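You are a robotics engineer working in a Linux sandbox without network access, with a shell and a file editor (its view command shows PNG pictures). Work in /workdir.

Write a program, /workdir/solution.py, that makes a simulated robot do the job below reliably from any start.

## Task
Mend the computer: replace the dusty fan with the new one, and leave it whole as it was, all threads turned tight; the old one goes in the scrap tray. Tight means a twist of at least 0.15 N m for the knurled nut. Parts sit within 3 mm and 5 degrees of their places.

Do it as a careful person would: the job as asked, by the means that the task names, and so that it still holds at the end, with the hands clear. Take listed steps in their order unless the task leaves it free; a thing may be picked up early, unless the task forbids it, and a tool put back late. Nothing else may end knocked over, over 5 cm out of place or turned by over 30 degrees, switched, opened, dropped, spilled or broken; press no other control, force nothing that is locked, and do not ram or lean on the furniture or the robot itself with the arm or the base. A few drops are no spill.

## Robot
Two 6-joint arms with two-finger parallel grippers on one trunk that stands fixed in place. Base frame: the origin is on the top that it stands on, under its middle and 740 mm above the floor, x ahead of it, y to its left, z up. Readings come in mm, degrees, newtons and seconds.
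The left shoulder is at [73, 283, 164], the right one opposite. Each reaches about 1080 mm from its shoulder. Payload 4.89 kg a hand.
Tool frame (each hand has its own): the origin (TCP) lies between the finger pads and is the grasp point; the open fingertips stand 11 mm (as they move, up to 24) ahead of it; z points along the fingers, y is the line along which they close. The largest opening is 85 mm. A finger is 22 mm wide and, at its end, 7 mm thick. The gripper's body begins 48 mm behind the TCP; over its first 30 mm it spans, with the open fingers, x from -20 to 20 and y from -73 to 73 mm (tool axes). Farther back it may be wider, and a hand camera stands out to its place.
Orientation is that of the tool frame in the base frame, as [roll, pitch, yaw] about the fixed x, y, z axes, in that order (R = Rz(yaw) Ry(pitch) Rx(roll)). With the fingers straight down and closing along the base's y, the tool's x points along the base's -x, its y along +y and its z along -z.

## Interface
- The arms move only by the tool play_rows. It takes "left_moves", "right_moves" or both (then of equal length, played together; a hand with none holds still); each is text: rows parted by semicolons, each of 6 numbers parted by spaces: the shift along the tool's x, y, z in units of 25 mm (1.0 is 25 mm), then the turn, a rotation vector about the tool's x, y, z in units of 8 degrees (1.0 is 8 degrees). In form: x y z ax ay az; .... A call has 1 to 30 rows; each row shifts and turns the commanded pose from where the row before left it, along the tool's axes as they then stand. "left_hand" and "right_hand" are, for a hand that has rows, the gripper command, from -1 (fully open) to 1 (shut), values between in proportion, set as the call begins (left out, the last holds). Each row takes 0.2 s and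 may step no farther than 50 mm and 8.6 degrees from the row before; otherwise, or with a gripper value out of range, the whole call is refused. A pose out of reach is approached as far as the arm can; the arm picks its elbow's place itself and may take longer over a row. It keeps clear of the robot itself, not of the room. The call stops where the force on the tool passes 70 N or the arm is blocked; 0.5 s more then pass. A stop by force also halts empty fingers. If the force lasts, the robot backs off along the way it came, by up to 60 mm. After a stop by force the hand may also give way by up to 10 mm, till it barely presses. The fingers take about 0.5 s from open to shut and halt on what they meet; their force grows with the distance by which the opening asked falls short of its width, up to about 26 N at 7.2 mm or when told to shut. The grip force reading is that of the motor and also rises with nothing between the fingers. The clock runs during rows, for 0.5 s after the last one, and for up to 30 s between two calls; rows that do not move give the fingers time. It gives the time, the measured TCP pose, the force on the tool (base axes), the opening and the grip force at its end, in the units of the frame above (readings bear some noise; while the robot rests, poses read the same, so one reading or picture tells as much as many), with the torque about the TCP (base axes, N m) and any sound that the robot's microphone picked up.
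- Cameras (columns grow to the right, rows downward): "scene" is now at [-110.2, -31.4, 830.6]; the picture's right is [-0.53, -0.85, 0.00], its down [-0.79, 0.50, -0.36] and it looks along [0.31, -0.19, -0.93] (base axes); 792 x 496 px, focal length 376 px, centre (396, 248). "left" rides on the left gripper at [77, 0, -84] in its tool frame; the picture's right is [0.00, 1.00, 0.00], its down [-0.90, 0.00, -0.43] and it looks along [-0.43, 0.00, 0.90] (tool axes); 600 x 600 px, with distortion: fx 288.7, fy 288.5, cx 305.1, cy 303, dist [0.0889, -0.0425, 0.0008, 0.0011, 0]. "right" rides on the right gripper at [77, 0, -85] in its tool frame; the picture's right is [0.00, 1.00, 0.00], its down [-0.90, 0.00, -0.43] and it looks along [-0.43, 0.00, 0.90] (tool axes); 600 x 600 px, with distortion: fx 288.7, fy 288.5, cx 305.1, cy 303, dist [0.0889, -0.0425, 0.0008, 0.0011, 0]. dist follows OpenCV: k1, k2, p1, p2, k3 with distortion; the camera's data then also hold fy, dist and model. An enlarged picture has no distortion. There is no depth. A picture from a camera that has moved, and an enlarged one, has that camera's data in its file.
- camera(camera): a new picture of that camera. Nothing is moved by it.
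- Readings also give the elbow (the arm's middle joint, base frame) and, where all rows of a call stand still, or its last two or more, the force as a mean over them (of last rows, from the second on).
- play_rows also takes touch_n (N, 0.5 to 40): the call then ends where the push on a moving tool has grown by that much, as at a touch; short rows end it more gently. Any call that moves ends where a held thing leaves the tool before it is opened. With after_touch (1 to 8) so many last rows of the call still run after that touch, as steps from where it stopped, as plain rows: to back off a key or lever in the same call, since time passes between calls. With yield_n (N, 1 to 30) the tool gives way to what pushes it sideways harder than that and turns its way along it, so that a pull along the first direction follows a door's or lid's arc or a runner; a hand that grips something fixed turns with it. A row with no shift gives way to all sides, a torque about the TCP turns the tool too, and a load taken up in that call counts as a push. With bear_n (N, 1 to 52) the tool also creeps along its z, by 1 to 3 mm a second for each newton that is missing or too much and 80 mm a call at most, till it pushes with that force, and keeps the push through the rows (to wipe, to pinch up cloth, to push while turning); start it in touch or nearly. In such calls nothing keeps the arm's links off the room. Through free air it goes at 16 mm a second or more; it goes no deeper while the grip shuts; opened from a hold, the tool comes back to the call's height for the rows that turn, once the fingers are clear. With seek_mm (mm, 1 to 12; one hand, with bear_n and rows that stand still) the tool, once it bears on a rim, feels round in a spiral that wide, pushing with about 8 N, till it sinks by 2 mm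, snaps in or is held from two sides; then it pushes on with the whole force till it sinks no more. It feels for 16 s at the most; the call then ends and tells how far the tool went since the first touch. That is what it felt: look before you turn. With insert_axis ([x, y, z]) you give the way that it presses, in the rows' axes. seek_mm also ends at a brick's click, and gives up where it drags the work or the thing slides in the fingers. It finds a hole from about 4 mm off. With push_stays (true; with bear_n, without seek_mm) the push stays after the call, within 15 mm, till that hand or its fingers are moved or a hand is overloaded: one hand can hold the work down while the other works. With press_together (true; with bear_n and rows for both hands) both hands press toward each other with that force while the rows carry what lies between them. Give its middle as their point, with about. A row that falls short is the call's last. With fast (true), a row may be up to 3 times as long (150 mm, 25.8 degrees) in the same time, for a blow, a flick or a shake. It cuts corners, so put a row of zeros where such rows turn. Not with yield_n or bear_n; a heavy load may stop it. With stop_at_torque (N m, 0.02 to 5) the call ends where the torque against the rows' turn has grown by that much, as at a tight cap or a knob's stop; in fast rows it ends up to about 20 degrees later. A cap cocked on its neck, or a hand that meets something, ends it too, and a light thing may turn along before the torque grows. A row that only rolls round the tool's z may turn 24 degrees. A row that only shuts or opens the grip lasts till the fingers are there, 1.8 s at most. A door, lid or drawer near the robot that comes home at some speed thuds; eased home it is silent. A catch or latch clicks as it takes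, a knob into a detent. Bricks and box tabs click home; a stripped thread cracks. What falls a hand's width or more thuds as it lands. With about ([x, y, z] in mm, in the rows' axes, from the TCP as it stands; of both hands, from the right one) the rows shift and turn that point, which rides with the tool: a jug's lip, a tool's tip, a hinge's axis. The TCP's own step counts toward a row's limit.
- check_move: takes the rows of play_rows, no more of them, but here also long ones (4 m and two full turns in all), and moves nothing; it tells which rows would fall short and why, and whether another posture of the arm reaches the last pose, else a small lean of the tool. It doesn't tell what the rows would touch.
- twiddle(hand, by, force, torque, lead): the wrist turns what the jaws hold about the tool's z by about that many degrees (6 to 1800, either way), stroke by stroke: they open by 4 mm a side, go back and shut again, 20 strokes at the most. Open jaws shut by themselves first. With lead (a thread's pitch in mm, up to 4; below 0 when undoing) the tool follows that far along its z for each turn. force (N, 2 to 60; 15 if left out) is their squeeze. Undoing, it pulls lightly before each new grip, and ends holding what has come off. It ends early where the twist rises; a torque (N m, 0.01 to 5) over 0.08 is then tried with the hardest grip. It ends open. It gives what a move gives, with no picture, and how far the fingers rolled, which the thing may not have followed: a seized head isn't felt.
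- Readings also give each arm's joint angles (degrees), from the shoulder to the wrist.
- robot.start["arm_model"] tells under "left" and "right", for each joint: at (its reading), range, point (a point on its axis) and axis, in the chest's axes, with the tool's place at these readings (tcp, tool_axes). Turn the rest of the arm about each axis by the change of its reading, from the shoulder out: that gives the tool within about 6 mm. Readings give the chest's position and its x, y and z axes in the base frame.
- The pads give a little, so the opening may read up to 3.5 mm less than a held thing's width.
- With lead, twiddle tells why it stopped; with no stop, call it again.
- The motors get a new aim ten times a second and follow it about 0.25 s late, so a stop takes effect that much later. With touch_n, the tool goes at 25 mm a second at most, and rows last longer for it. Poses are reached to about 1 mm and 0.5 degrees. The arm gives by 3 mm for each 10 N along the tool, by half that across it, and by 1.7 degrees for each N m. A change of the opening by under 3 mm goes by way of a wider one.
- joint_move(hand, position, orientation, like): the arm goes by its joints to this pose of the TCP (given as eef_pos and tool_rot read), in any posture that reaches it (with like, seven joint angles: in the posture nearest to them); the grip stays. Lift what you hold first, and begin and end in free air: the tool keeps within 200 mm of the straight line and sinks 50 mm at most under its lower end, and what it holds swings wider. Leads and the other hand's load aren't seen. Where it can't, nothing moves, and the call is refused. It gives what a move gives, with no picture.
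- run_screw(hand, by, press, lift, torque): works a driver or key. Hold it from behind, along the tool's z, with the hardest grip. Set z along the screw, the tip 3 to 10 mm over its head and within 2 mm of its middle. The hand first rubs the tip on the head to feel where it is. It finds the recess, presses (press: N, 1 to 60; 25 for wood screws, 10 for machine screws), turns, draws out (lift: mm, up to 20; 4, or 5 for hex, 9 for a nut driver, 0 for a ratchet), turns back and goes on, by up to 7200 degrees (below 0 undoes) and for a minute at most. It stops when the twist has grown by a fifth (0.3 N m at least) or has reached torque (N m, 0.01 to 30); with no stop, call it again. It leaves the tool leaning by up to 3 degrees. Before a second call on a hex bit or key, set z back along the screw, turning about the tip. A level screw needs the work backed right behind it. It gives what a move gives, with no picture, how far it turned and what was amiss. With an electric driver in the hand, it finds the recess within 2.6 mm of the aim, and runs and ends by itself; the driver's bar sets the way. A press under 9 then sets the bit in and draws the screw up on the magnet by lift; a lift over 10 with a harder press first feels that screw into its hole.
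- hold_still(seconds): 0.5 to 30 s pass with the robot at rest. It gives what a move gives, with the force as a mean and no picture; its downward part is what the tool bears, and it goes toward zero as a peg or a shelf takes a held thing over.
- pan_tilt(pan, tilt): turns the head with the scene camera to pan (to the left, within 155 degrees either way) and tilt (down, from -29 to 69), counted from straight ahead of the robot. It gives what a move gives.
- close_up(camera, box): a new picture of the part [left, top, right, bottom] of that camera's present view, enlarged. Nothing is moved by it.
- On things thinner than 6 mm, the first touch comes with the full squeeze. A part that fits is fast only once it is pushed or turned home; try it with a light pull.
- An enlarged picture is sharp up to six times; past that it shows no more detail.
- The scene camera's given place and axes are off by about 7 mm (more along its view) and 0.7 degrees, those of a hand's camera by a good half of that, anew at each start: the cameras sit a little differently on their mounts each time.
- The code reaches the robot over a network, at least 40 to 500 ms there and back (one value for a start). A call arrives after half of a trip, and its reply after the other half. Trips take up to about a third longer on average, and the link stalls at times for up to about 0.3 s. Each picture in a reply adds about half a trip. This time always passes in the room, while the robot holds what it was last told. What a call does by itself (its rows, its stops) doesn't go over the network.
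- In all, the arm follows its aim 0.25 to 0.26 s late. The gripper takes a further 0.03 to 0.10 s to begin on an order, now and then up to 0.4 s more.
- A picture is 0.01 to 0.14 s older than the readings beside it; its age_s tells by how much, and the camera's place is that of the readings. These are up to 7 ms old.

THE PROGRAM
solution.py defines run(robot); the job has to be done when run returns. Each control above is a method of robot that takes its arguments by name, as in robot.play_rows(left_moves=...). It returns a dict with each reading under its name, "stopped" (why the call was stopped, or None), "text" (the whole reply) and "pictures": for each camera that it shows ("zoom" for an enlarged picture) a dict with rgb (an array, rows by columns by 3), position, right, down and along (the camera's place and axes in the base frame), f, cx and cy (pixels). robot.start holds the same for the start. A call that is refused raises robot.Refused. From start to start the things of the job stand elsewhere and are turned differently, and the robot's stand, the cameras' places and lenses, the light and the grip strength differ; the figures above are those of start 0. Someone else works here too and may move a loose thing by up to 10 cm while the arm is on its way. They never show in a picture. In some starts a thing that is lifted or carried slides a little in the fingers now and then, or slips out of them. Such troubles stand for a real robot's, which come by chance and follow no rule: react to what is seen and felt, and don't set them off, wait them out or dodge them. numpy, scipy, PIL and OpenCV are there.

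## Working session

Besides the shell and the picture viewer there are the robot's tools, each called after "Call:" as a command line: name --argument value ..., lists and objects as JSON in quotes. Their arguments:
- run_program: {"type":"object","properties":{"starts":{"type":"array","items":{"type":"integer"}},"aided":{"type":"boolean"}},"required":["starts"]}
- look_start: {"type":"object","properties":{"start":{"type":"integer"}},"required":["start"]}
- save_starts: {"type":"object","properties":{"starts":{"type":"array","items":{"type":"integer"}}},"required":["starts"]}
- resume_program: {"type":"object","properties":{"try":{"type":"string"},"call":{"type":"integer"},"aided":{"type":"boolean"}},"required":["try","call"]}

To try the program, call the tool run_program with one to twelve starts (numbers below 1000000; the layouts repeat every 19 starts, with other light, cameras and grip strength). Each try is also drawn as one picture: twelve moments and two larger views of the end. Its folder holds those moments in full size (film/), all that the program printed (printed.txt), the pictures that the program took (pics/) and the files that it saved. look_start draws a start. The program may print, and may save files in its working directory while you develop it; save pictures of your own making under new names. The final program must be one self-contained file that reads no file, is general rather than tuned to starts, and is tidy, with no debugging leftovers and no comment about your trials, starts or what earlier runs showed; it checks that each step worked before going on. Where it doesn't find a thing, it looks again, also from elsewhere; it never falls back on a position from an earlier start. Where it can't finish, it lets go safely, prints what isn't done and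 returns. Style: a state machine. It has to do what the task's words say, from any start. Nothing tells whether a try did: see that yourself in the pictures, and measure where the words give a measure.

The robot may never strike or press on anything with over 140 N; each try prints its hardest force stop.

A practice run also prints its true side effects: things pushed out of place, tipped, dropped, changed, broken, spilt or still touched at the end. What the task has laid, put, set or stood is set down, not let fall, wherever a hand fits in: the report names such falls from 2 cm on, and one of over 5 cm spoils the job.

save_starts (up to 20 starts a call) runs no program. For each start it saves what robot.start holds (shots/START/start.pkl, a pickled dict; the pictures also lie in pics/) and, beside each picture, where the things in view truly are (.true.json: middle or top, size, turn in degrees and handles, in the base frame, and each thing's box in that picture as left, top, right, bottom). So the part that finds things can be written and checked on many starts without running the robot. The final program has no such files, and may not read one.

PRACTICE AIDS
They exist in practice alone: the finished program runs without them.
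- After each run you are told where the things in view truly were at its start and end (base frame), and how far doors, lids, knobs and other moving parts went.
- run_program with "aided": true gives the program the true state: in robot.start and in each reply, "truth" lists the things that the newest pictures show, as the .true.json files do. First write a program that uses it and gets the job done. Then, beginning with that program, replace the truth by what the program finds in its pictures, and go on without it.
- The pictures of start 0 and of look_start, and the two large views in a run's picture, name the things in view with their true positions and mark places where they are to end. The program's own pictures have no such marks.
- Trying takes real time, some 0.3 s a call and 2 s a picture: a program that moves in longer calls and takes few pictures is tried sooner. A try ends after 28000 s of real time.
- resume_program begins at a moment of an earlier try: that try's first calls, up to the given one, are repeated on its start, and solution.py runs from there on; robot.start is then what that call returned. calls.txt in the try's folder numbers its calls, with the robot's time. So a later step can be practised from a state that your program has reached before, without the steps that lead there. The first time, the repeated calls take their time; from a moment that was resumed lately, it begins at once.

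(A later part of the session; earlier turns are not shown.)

```bash
cd /workdir/dev; cat build.sh; wc -l p*.py hook.py; cat p1_geom.py p2_parts.py
```

```text
#!/bin/sh
cd /workdir/dev
cat p1_geom.py p2_parts.py p3_view.py p4_search.py p5_arm.py p6_job.py > ../solution.py
[ "$1" = final ] || cat ${1:-hook}.py >> ../solution.py
python3 -c "import sys; sys.path.insert(0,'/workdir'); import solution" && wc -l ../solution.py
rm -rf /workdir/__pycache__
  102 p1_geom.py
  106 p2_parts.py
  129 p3_view.py
  109 p4_search.py
  135 p5_arm.py
  645 p6_job.py
   65 hook.py
 1291 total
"""Replaces the computer's dusty fan with the new one.

The right arm is swung out of the way and the left one does the job: nut off, duct off, old fan
into the tray, new fan on its pins, duct on, nut on and tight. Things are found by fitting their
outlines to pictures, and every step is checked by sight or touch before the next begins.
"""
from dataclasses import dataclass
from enum import Enum
from typing import Callable

import cv2
import numpy as np
from scipy.optimize import least_squares
from scipy.spatial.transform import Rotation


# ---------------------------------------------------------------- poses (4 x 4, mm and degrees)

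def pose(position=(0, 0, 0), rotation=np.eye(3)):
    t = np.eye(4)
    t[:3, :3], t[:3, 3] = rotation, position
    return t


def level(x, y, z, yaw=0.0):
    return pose((x, y, z), Rotation.from_euler('z', yaw, degrees=True).as_matrix())


def nudge(step):
    """The pose for a shift and a rotation vector, six numbers."""
    return pose(step[:3], Rotation.from_rotvec(step[3:6], degrees=True).as_matrix())


def difference(a, b):
    """The six numbers that nudge pose a to pose b."""
    t = np.linalg.inv(a) @ b
    return np.r_[t[:3, 3], Rotation.from_matrix(t[:3, :3]).as_rotvec(degrees=True)]


def raised(t, by):
    return pose((0, 0, by)) @ t


def place(t, points):
    return np.asarray(points, float) @ t[:3, :3].T + t[:3, 3]


def yaw_of(t):
    return float(np.degrees(np.arctan2(t[1, 0], t[0, 0])))


def tilt_of(t):
    return float(np.degrees(np.arccos(np.clip(t[2, 2], -1, 1))))


def apart(a, b):
    """The level distance between two poses."""
    return float(np.hypot(*(a[:2, 3] - b[:2, 3])))


def wrap(angle, period=360.0):
    return (angle + period / 2) % period - period / 2


def corners(x, y, z):
    return np.array([(a, b, c) for a in x for b in y for c in z], float)


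# ---------------------------------------------------------------- outlines of things

def rectangle(x, y, length, width, pitch=3.0, margin=1.0):
    """Points along a rectangle, each with its outward normal."""
    rows = []
    for side in (-1, 1):
        for s in np.linspace(-1, 1, max(2, round(length / pitch))) * (length / 2 - margin):
            rows.append((x + s, y + side * width / 2, 0, side))
        for s in np.linspace(-1, 1, max(2, round(width / pitch))) * (width / 2 - margin):
            rows.append((x + side * length / 2, y + s, side, 0))
    return np.array(rows)


def circle(x, y, radius, count, hole=False):
    turn = (np.arange(count) + 0.5) * 2 * np.pi / count
    normal = np.c_[np.cos(turn), np.sin(turn)]
    return np.c_[(x, y) + radius * normal, -normal if hole else normal]


def edge(line, z, shade, slopes=(-99, 99)):
    """An edge at height z. Shade: +1 or -1 as the thing is lighter or darker than what lies
    beyond the edge, 0 for either. Slopes: how far out along the normal the camera may stand,
    for each mm of its height, for the edge to show."""
    one = np.ones((len(line), 1))
    return np.c_[line[:, :2], z * one, line[:, 2:], 0 * one, shade * one, one * slopes]


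def silhouette(line, top, bottom, shade):
    """A wall shows its upper edge where it faces away, its lower one where it faces the camera."""
    return np.vstack([edge(line, top, shade, (-99, 0)), edge(line, bottom, shade, (0, 99))])


def shifted(outline, by):
    return outline + np.r_[by, np.zeros(6)]


# ---------------------------------------------------------------- the things of the job
# Each thing's frame has its origin in the middle of its top face. The computer's frame is that
# of the seated duct, with x pointing from the fan to the stud.

FAN_X, STUD_X = -27.55, 32.4


def computer_outline():
    rim_inside = rectangle(2.4, 17.9, 174.5, 144.5, 6, 2) * (1, 1, -1, -1)
    return np.vstack(
        [edge(rectangle(2.4, 17.9, 179.6, 149.6, 6, 2), -19.6, 0, (-99, 0)), edge(rim_inside, -19.6, 1),
         edge(rectangle(-32.5, 61, 67.6, 27.7, 5, 1.5), -27.15, 0, (-99, 0)),
         edge(circle(-67.2, -36.8, 9.55, 14), -28.9, 1)]
        + [edge(rectangle(44.4 + 22 * k, 78.9, 15.55, 19.8, 4, 1.5), -20.3, 1) for k in (-1, 0, 1)]
        + [edge(circle(77.2, -26.05 + 11 * k, 3.8, 8), -23.6, 1) for k in (-1, 0, 1)]
        + [edge(rectangle(-56.5 + 16 * k, 61, 11.1, 14.1, 4, 1.5), -26.2, -1, (-99, 0.1)) for k in range(4)])


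def duct_outline():
    rim = rectangle(0, 0, 112.6, 56.6, 3, 1.5)
    return np.vstack([edge(rim, 0, 1, (-99, 0)), edge(rim, 0, 0, (0.15, 99)),
                      edge(rim[rim[:, 2] < 0.5], -13.6, 1, (0.1, 99)),
                      silhouette(circle(FAN_X, 0, 21.9, 48, hole=True), 0, -2.3, 1),
                      silhouette(circle(STUD_X, 0, 3.2, 12, hole=True), 0, -2.3, 0)])


def nut_outline():
    return silhouette(circle(0, 0, 12.25, 48), -1, -7.9, -1)


def fan_outline(shade):
    rim = rectangle(0, 0, 50, 50, 2.5)
    return np.vstack([silhouette(rim, 0, -15, shade), edge(rim, 0, 0, (0.12, 99)),
                      edge(circle(0, 0, 8.9, 32), 0, 1), edge(circle(0, 0, 22.9, 24, hole=True), 0, 1)]
                     + [edge(circle(x, y, 2.2, 6, hole=True), 0, 1) for x in (-20, 20) for y in (-20, 20)])


def tray_outline():
    return np.vstack([edge(rectangle(0, 0, 119.5, 99.5, 4, 12), -1, -1, (-99, 0.25)),
                      edge(rectangle(0, 0, 114, 94, 8, 12) * (1, 1, -1, -1), -1, 1)])


def ring(radius, z=0.0):
    return edge(circle(0, 0, radius, 24), z, 0)[:, :3]


def tint(view, where, points):
    """The colour at points of a thing, as parts of red, green and blue that add up to 1."""
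    colour = view.colour(place(where, points)) + 10
    return colour / colour.sum()


def looks_like_duct(view, where):
    return np.ptp(tint(view, where, corners((2, 10, 50), (-22, -12, 12, 22), (0,)))) < 0.12


def looks_like_nut(view, where):
    return np.ptp(tint(view, where, ring(8))) < 0.14


def has_blue_label(view, where):
    red, _, blue = tint(view, where, ring(6))
    return blue > red + 0.08


def has_dusty_label(view, where):
    red, _, blue = tint(view, where, ring(6))
    return blue < red + 0.08


def looks_like_tray(view, where):
    red, green, blue = tint(view, where, edge(rectangle(0, 0, 112, 92, 6, 12), -2, 0)[:, :3])
    return red > max(green, blue) + 0.05


def looks_like_computer(view, where):
    red, green, _ = tint(view, where, corners(range(-60, 70, 8), (-44, -38, 36, 42), (-32,)))
    return green > red - 0.04


@dataclass(eq=False)
class Thing:
    name: str
    outline: np.ndarray
    looks_right: Callable
    size: tuple                 # length, width and height
    period: float               # the turn after which its outline repeats; 0 for a round thing
    middle: tuple = (0, 0, 0)   # of the top of its box, in its frame
    grip_height: float = 0      # of the TCP over its top
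    open_gap: float = 0         # of the fingers as they come down round it
    seat: np.ndarray = None     # its pose in the computer's frame
    entry: float = 0            # how far over its seat it can first touch
    seated: bool = False
    where: np.ndarray = None    # its pose when last seen

    def box(self, where, margin=0.0):
        length, width, height = self.size
        return place(where, self.middle + corners(np.array((-1, 1)) * (length / 2 + margin),
                                                  np.array((-1, 1)) * (width / 2 + margin), (-height, 0)))

    def distance(self, points):
        """The level distance of points from its box; below 0 inside."""
        beyond = np.abs(place(np.linalg.inv(self.where), points) - self.middle)[..., :2] - np.divide(self.size[:2], 2)
        return np.linalg.norm(np.maximum(beyond, 0), axis=-1) + np.minimum(beyond.max(-1), 0)
```

```bash
cd /workdir/dev; cat p3_view.py p4_search.py
```

```text
# ---------------------------------------------------------------- pictures

def camera_pose(picture):
    axes = np.column_stack([picture['right'], picture['down'], picture['along']])
    return pose(picture['position'], Rotation.from_matrix(axes).as_matrix())


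class View:
    """A picture with the pose of its camera and, for a hand's camera, that of the hand."""

    def __init__(self, picture, tool=None, mount=None):
        self.picture, self.tool = picture, tool
        self.camera = camera_pose(picture) if tool is None else tool @ mount
        self.image = cv2.GaussianBlur(picture['rgb'].astype(np.float32), (0, 0), 0.8)
        self.clear = np.ones(self.image.shape[:2], np.uint8)

    def project(self, points, camera=None):
        camera = self.camera if camera is None else camera
        local = (np.asarray(points, float) - camera[:3, 3]) @ camera[:3, :3]
        depth = np.maximum(local[..., 2], 1.0)
        x, y = np.clip(local[..., 0] / depth, -1.4, 1.4), np.clip(local[..., 1] / depth, -1.4, 1.4)
        pic = self.picture
        if pic.get('dist') is not None:
            k1, k2, p1, p2, k3 = pic['dist']
            r2 = np.minimum(x * x + y * y, 2.2)
            gain = 1 + r2 * (k1 + r2 * (k2 + r2 * k3))
            x, y = (x * gain + 2 * p1 * x * y + p2 * (r2 + 2 * x * x),
                    y * gain + 2 * p2 * x * y + p1 * (r2 + 2 * y * y))
        return np.stack([pic['cx'] - 0.5 + pic['f'] * x, pic['cy'] - 0.5 + pic.get('fy', pic['f']) * y], -1)

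    def pixel_mm(self, point):
        """The width of a pixel at that point."""
        return float(np.linalg.norm(point - self.camera[:3, 3]) / self.picture['f'])

    def hide(self, points):
        """Leaves out the part of the picture that the body with these corners covers."""
        hull = cv2.convexHull(self.project(points).round().astype(np.int32))
        cv2.fillConvexPoly(self.clear, hull, 0)

    def sample(self, points):
        """Colours at a two-dimensional array of points, and which of them are in plain view."""
        at = self.project(points).astype(np.float32)
        return (cv2.remap(self.image, at, None, cv2.INTER_LINEAR, borderMode=cv2.BORDER_REPLICATE),
                cv2.remap(self.clear, at, None, cv2.INTER_NEAREST) > 0)

    def colour(self, points):
        """The median colour of those points that are in view."""
        rgb, clear = self.sample(points[None])
        return np.median(rgb[clear], axis=0) if clear.any() else np.full(3, np.nan)

    def plan(self, frame, half, step):
        """The frame's xy plane as seen from straight above: columns along x, rows along y."""
        count = np.round(np.broadcast_to(half, 2) / step).astype(int)
        x, y = np.meshgrid(*(np.arange(-n, n + 1) * step for n in count))
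        return self.sample(place(frame, np.stack([x, y, 0 * x], -1)))


def showing(outline, where, view):
    """Those points of an outline whose edges face the camera in the right way."""
    toward = place(np.linalg.inv(where), view.camera[:3, 3]) - outline[:, :3]
    slope = (toward * outline[:, 3:6]).sum(1) / np.maximum(toward[:, 2], 1)
    return outline[(slope > outline[:, 7]) & (slope <= outline[:, 8])]


class Matches:
    """The edges that a picture shows within reach (mm) of an outline's points."""

    def __init__(self, view, outline, where, reach):
        points = showing(outline, where, view)
        pixel = view.pixel_mm(where[:3, 3])
        step = max(0.5 * pixel, reach / 20)
        count = max(4, int(np.ceil(reach / step)))
        across = np.arange(-count - 1, count + 2) * step
        normal = points[:, None, 3:6]
        line = points[:, None, :3] + across[:, None] * normal
        samples = [view.sample(place(where, line + shift * np.cross(normal, (0, 0, 1))))
                   for shift in (-0.4, 0, 0.4)]
        rgb = np.mean([colours for colours, _ in samples], axis=0)
        clear = samples[1][1][:, count - 3:count + 6].all(1)

        fall = (rgb[:, :-2] - rgb[:, 2:]) * pixel / step
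        shade = points[:, 6:7]
        strength = np.where(shade == 0, np.sqrt((fall ** 2).mean(2)), shade * fall.mean(2))
        contrast = strength / (rgb[:, 1:-1].mean(2) + 25)
        peak = (strength[:, 1:-1] >= strength[:, :-2]) & (strength[:, 1:-1] > strength[:, 2:])
        merit = (peak & samples[1][1][:, 2:-2]) * np.sqrt(np.maximum(contrast[:, 1:-1], 0))
        best = (merit * np.exp(-(across[2:-2] / (count * step)) ** 2)).argmax(1)
        row = np.arange(len(points))
        found = clear & (merit[row, best] > np.sqrt(LEAST_CONTRAST))
        a, b, c = (strength[row, best + k] for k in range(3))
        offset = across[best + 2] + step * 0.5 * (a - c) / np.minimum(a - 2 * b + c, -1e-6)

        self.view, self.in_view, self.pixel = view, int(clear.sum()), pixel
        self.points, offset = points[found], offset[found]
        on_edge = self.points[:, :3] + offset[:, None] * self.points[:, 3:6]
        self.seen = view.project(place(where, on_edge))
        along = view.project(place(where, on_edge + np.cross(self.points[:, 3:6], (0, 0, 1)))) - self.seen
        self.across = along[:, ::-1] * (1, -1) * pixel / np.linalg.norm(along, axis=1, keepdims=True)

    def misses(self, where, camera=None):
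        """How far (mm) each point lies off its edge with the thing at that pose."""
        at = self.view.project(place(where, self.points[:, :3]), camera)
        return ((at - self.seen) * self.across).sum(1)


LEAST_CONTRAST = 0.035


def softened(misses, scale):
    """Residuals whose squares grow only slowly past the scale, so that stray edges count little."""
    return np.sign(misses) * np.sqrt(np.log1p((misses / scale) ** 2))


def fit(view, outline, guess, spread, reaches=(3.0, 1.5, 0.8)):
    """Moves an outline onto the picture's edges; spread is the guess's doubt on each of six axes.
    Gives the pose, the share of the points in view that lie on an edge, and their number."""
    step, spread = np.zeros(6), np.asarray(spread, float)
    for reach in reaches:
        matches = Matches(view, outline, guess @ nudge(step), reach)
        if len(matches.points) < 8:
            return guess, 0.0, matches.in_view
        scale = max(reach / 4, 0.5 * matches.pixel)
        step = least_squares(lambda s: np.r_[softened(matches.misses(guess @ nudge(s)), scale), s / spread],
                             step, method='lm', max_nfev=80).x
    where = guess @ nudge(step)
    on_edge = np.abs(matches.misses(where)) < max(0.45, 0.7 * matches.pixel)
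    return where, on_edge.sum() / max(matches.in_view, 1), matches.in_view


def edge_fields(view, frame, half, step):
    """Over a plane: the direction in which it gets lighter, and the doubled direction of its edges."""
    fine = int(np.clip(np.ceil(step / view.pixel_mm(frame[:3, 3]) / 1.5), 1, 4))
    rgb, clear = view.plan(frame, half, step / fine)
    rgb = np.log(cv2.blur(rgb, (fine | 1, fine | 1))[::fine, ::fine] + 20)
    clear = cv2.erode(clear[::fine, ::fine].astype(np.uint8), np.ones((3, 3), np.uint8))
    gx, gy = cv2.Sobel(rgb, cv2.CV_32F, 1, 0, scale=1 / 8), cv2.Sobel(rgb, cv2.CV_32F, 0, 1, scale=1 / 8)
    lx, ly = gx.mean(2), gy.mean(2)
    light = clear / (np.hypot(lx, ly) + 0.05)
    either = clear / ((gx ** 2 + gy ** 2).mean(2) + 0.05 ** 2)
    fields = lx * light, ly * light, (gx ** 2 - gy ** 2).mean(2) * either, 2 * (gx * gy).mean(2) * either
    return [cv2.GaussianBlur(field, (0, 0), 0.5) for field in fields]


def sweep(view, outline, around, half, turn, step, count=4):
    """The level poses at which an outline matches the picture best, within half (mm) of a pose
    and turn (degrees) to either side of its yaw."""
    radius = np.hypot(outline[:, 0], outline[:, 1]).max()
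    cells, margin = int(np.ceil(half / step)), int(np.ceil(radius / step)) + 1
    size, fields = 2 * cells + 1, {}
    best, best_yaw = np.full((size, size), -1, np.float32), np.zeros((size, size))
    stride = max(1, round(len(outline) / 220))
    steps = int(np.ceil(np.radians(turn) * radius / (1.6 * step)))
    for yaw in yaw_of(around) + np.linspace(-turn, turn, 2 * steps + 1):
        points = showing(outline[::stride], level(*around[:3, 3], yaw), view)
        spin = level(0, 0, 0, yaw)
        score = np.zeros((size, size), np.float32)
        for at, (nx, ny, _), shade in zip(place(spin, points[:, :3]), place(spin, points[:, 3:6]), points[:, 6]):
            height = 3 * round(at[2] / 3)
            if height not in fields:
                frame = pose(around[:3, 3] + (0, 0, height))
                fields[height] = edge_fields(view, frame, (cells + margin) * step, step)
            u, v = margin + round(at[0] / step), margin + round(at[1] / step)
            lx, ly, c, s = (field[v:v + size, u:u + size] for field in fields[height])
            a, b, wa, wb = (lx, ly, -shade * nx, -shade * ny) if shade else (c, s, nx * nx - ny * ny, 2 * nx * ny)
            score += cv2.addWeighted(a, float(wa), b, float(wb), 0)
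        score /= len(points)
        best_yaw[score > best] = yaw
        best = np.maximum(best, score)
    found = []
    for _ in range(count):
        v, u = np.unravel_index(best.argmax(), best.shape)
        if best[v, u] < 0.1:
            break
        found.append(level(*around[:3, 3] + ((u - cells) * step, (v - cells) * step, 0), best_yaw[v, u]))
        cv2.circle(best, (int(u), int(v)), int(np.ceil(8 / step)), -1, -1)
    return found


# How far a guess may be off: along and about a thing's x, y and z.
STANDING = (4, 4, 0.3, 0.03, 0.03, 4)
LYING = (4, 4, 4, 0.03, 0.03, 4)
HELD = (3, 0.3, 2, 0.2, 3, 0.7)
FREE = (6, 6, 6, 3, 3, 4)
LEAST_SHARE = 0.55


def track(view, thing, guess, spread, reaches=(3.0, 1.5, 0.8)):
    """The pose of a thing that lies close to a guess, or None if it isn't there."""
    where, share, in_view = fit(view, thing.outline, guess, spread, reaches)
    enough = in_view > 0.25 * len(showing(thing.outline, where, view))
    return where if share > LEAST_SHARE and enough and thing.looks_right(view, where) else None


def detect(view, thing, around, half, spread, turn=180.0):
    """The pose of a thing that lies within half (mm) of a pose, or None if it isn't there."""
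    step = float(np.clip(thing.size[0] / 50, 1.2, 2.5) * np.clip(half / 200, 1, 1.3))
    step = max(step, 0.8 * view.pixel_mm(around[:3, 3]))
    for guess in sweep(view, thing.outline, around, half, min(turn, thing.period / 2), step):
        where = track(view, thing, guess, spread, (2 * step + 1, 3.0, 1.5, 0.8))
        if where is not None:
            return where
    return None


LABEL_STROKES = ([(-4.3, 0.9), (-3.4, 1.4), (-3.4, -1.4)], [(-4.3, -1.4), (-2.6, -1.4)],
                 [(-2.0, 0.8), (-1.6, 1.35), (-0.8, 1.35), (-0.4, 0.7), (-2.0, -1.4), (-0.3, -1.4)],
                 [(1.9, 1.5), (3.1, -1.5), (4.3, 1.5)])


def read_label(view, where):
    """A fan's pose, turned by the quarter turns that make its '12 V' read along its x."""
    drawn = np.zeros((101, 101), np.uint8)
    cv2.polylines(drawn, [np.round(np.array(line) * 10 + 50).astype(np.int32) for line in LABEL_STROKES],
                  False, 255, 5)
    drawn = cv2.GaussianBlur(drawn.astype(np.float32), (0, 0), 2.5)

    def likeness(candidate):
        seen = view.plan(candidate, 5.6, 0.1)[0].min(2)
        return cv2.matchTemplate(seen, drawn, cv2.TM_CCOEFF_NORMED).max()

    return max((where @ level(0, 0, 0, turn) for turn in (0, 90, 180, 270)), key=likeness)


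def solve_mount(sightings, mount, where):
    """From edges of one thing in several pictures: the camera's pose on the hand, and the thing's pose."""
    doubt = np.array((4, 4, 4, 0.5, 0.5, 0.5, 30, 30, 8, 0.2, 0.2, 10))

    def residuals(x, scale):
        thing, camera = where @ nudge(x[6:]), mount @ nudge(x[:6])
        misses = np.concatenate([m.misses(thing, m.view.tool @ camera) for m in sightings])
        return np.r_[softened(misses, scale) * max(scale, 1), x / doubt]

    x = np.zeros(12)
    for scale in (4, 0.3):
        x = least_squares(residuals, x, args=(scale,), method='lm').x
    return mount @ nudge(x[:6]), where @ nudge(x[6:])
```

```bash
cd /workdir/dev; cat p5_arm.py hook.py
```

```text
# ---------------------------------------------------------------- the arms

class Setback(Exception):
    """A step hasn't worked; its state may be begun again."""


DOWNWARD = pose(rotation=np.diag([1.0, -1.0, -1.0]))
STILL = [0.0] * 6
WRIST_OFFSET = 134.0    # of the TCP from the plane in which the arm folds
WRIST_RANGE = 168.0


def hand_at(x, y, z, yaw, pitch=0.0):
    return level(x, y, z, yaw) @ DOWNWARD @ nudge((0, 0, 0, 0, pitch, 0))


def fingertips(gap):
    """How far the fingertips stand ahead of the TCP."""
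    return float(np.interp(gap, (25, 50, 57, 65, 85), (24, 21, 19.8, 17.8, 11)))


class Arm:
    def __init__(self, robot, side):
        self.robot, self.side = robot, side
        self.base = np.array(robot.start['arm_model'][side]['point'][0][:2])
        self.load = None
        self.read(robot.start)
        self.aim = self.pose

    def read(self, reply):
        turn = Rotation.from_euler('xyz', reply[self.side + '_tool_rot'], degrees=True)
        self.pose = pose(reply[self.side + '_eef_pos'], turn.as_matrix())
        self.gap = reply[self.side + '_finger_gap']

    def heading(self, tool):
        """The way the arm points with its hand straight down at that place."""
        x, y = tool[:2, 3] - self.base
        aside = np.arcsin(min(1.0, WRIST_OFFSET / np.hypot(x, y)))
        return float(np.degrees(np.arctan2(y, x) + (aside if self.side == 'left' else -aside)))

    def yaw_for(self, tool, wrist):
        """The hand's yaw at that place with the last joint at that angle."""
        return wrist + 180 + self.heading(tool)

    def wrist(self, tool):
        upright = tool @ DOWNWARD
        yaw = np.degrees(np.arctan2(upright[1, 0] - upright[0, 1], upright[0, 0] + upright[1, 1]))
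        return wrap(yaw - self.yaw_for(tool, 0))

    def between(self, start, goal, pace, turn=8.0):
        """Poses in steps to the goal, turning the way round that keeps the last joint in its range."""
        ends = []
        for tool in (start, goal):
            yaw = self.yaw_for(tool, self.wrist(tool))
            ends.append(np.r_[tool[:3, 3], yaw, difference(hand_at(*tool[:3, 3], yaw), tool)[3:]])
        change = ends[1] - ends[0]
        count = int(np.ceil(max(np.linalg.norm(change[:3]) / pace, np.linalg.norm(change[3:]) / turn, 1)))
        steps = (ends[0] + change * k / count for k in range(1, count + 1))
        return [hand_at(*step[:4]) @ nudge((0, 0, 0, *step[4:])) for step in steps]

    def rows(self, poses):
        return [difference(a, b) / (25, 25, 25, 8, 8, 8) for a, b in zip([self.aim] + poses, poses)]

    def moves(self, rows):
        return {self.side + '_moves': '; '.join(' '.join(f'{value:.5f}' for value in row) for row in rows)}

    def reaches(self, *goals):
        poses = [self.aim]
        for goal in goals:
            poses += self.between(poses[-1], goal, 150, 45)
        if abs(self.wrist(goals[-1])) > WRIST_RANGE or len(poses) > 30:
            return False
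        return 'fall short' not in self.robot.check_move(**self.moves(self.rows(poses[1:])))['text']

    def follow(self, poses, gap=None, **options):
        """Plays poses as rows. False if the touch, twist or seating asked for has ended them early."""
        if gap is not None:
            options[self.side + '_hand'] = float(np.clip(1 - 2 * gap / 85, -1, 1))
        for first in range(0, len(poses), 30):
            part = poses[first:first + 30]
            reply = self.robot.play_rows(**self.moves(self.rows(part)), **options)
            self.read(reply)
            why, short = reply['stopped'] or '', 'out of reach' in reply['text']
            self.aim = self.pose if why or short or 'bear_n' in options else part[-1]
            if self.load and ('left the tool' in why or self.gap < self.load.size[1] - 7):
                name, self.load.where = self.load.name, self.pose @ self.held
                self.load = None
                raise Setback(f'the {name} has slipped out of the fingers')
            if short:
                raise Setback('a pose is out of reach')
            if why and 'asked' not in why and 'seek_mm' not in options:
                raise Setback(why)
            if why:
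                return False
        return True

    def move(self, goal, pace=35.0, gap=None, **options):
        poses = self.between(self.aim, goal, pace)
        return self.follow(poses + poses[-1:], gap, **options)

    def settle(self, goal):
        """Takes up the millimetre or so by which a pose is missed."""
        for _ in range(6):
            error = difference(self.pose, goal)
            error[3:] *= np.abs(error[3:]) > 0.6
            if np.hypot(*error[:2]) < 0.55 and abs(error[2]) < 1 and not error[3:].any():
                return
            self.move(self.aim @ nudge(error * (1 if np.linalg.norm(error) > 3 else 0.6)), 6)

    def feel(self, rise, touch=5.0, pace=2.0):
        """Goes straight up or down till two touches in a row stop it; gives the distance not gone."""
        goal, height = raised(self.aim, rise), self.pose[2, 3] + rise
        for _ in range(4):
            before = self.pose[2, 3]
            if self.follow(self.between(self.aim, goal, pace), touch_n=touch) or abs(self.pose[2, 3] - before) < 1:
                break
        return float((height - self.pose[2, 3]) * np.sign(rise))

    def seek(self):
        """Feels round for the hole that the load has missed, and pushes it in."""
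        self.follow([self.aim] * 3, bear_n=8, seek_mm=4, insert_axis=(-self.aim[2, :3]).round(4).tolist())

    def roll(self, angle, pace=23.5, **options):
        """Turns about the fingers' axis, clockwise from above for angles over 0."""
        count = max(1, int(np.ceil(abs(angle) / pace)))
        return self.follow([self.aim @ level(0, 0, 0, angle * k / count) for k in range(1, count + 1)], **options)

    def grip(self, gap):
        self.follow([self.aim] * 3, gap)

    def release(self, gap):
        self.load = None
        self.grip(gap)


# ================= development hook =================
import pickle, time, traceback
np.set_printoptions(suppress=True, precision=1, linewidth=200)
def _desc(T): return 'None' if T is None else '%s yaw %.1f tilt %.1f' % (T[:3, 3].round(1), yaw_of(T), tilt_of(T))
class _Spy:
    def __init__(s, robot):
        s._r = robot; s.start = robot.start; s.Refused = robot.Refused; s.n = 0; s.truth = {}; s.clock = 0
    def __getattr__(s, name):
        f = getattr(s._r, name)
        def call(**kw):
            rep = f(**kw)
            if name != 'check_move': s.n += 1
            s.clock = rep.get('clock', s.clock)
            for t in rep.get('truth') or []:
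                if 'centre' in t:
                    o = s.truth.get(t['name'])
                    if o and t['name'] not in _NAMES.values() and np.abs(np.subtract(o['centre'], t['centre'])).max() > 1.5 and 'plug' not in t['name']: print('MOVED', t['name'], o['centre'], t['centre'])
                    s.truth[t['name']] = t
            if name == 'play_rows' and 'left_moves' in kw:
                o = {k: v for k, v in kw.items() if k not in ('left_moves', 'insert_axis')}
                extra = [l[:110] for l in rep['text'].split('\n') if not l.startswith(('clock', 'left_', 'right_', 'chest', 'head', 'left joints', 'right joints'))]
                print('      #%d t=%.0f rows%d %s -> %s %s F%s Tz%.2f gap %.1f j6 %.0f %s' % (s.n, s.clock, kw['left_moves'].count(';') + 1, o or '', rep['left_eef_pos'], rep['left_tool_rot'], rep['left_ft_force'], rep['left_ft_torque'][2], rep['left_finger_gap'], rep['left_joint angles'][6], extra or ''))
            elif name == 'check_move':
                if 'fall short' in rep['text']: print('      check:', rep['text'][:110])
            else: print('      #%d %s %s' % (s.n, name, kw if name != 'play_rows' else ''))
            return rep
        return call
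_NAMES = {'nut': 'knurled nut', 'duct': 'air duct', 'dusty fan': 'dusty fan', 'new fan': 'fan', 'scrap tray': 'scrap tray', 'computer': 'class computer'}
def run(robot):
    global track, fit, tint
    tint0 = tint
    def tint(*a):
        last['t'] = tint0(*a); return last['t']
    spy = _Spy(robot)
    fit0, track0, last = fit, track, {}
    def fit(*a, **k):
        last['r'] = fit0(*a, **k); return last['r']
    def track(view, thing, guess, spread, *a):
        last['t'] = None
        w = track0(view, thing, guess, spread, *a); r = last['r']; t = spy.truth.get(_NAMES.get(thing.name))
        if spread is HELD or (thing.name == 'scrap tray' and r[1] > 0.4) or (w is None and r[1] > 0.5) or SAVE_ALL:
            pickle.dump(dict(picture=view.picture, tool=view.tool, camera=view.camera, clear=view.clear, where=r[0], truth=spy.truth, guess=guess), open('view_%03d_%s.pkl' % (spy.n, thing.name.replace(' ', '_')), 'wb'))
        if last['t'] is not None and TINT: print('     tint', thing.name, '%.3f %.3f %.3f' % tuple(last['t']), 'share %.2f' % r[1])
        print('    see %s %s: %s share %.2f n %d%s%s' % (thing.name, 'ok' if w is not None else 'NO', _desc(r[0]), r[1], r[2],
              ' held %s' % difference(DOWNWARD, np.linalg.inv(view.tool) @ r[0]) if spread is HELD else '', ' | true %s %s tilt %s' % (t['centre'], t['yaw'], t['tilt']) if t else ''))
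        return w
    if RESUME:
        job = pickle.loads(open(RESUME, 'rb').read()) if False else None
    job = Job(spy)
    for st in State:
        if st is State.DONE: continue
        def wrap_state(f, st=st):
            def g():
                print('== %s after call %d t=%.0f' % (st.name, spy.n, spy.clock)); return f()
            return g
        setattr(job, st.name.lower(), wrap_state(getattr(job, st.name.lower())))
    try:
        job.work()
    except Exception:
        raise
    print('mount', difference(job.nominal_mount, job.mount), 'calls', spy.n, 't', spy.clock); print(' ' * 3200 + '.')
RESUME = None
SAVE_ALL = TINT = False
```

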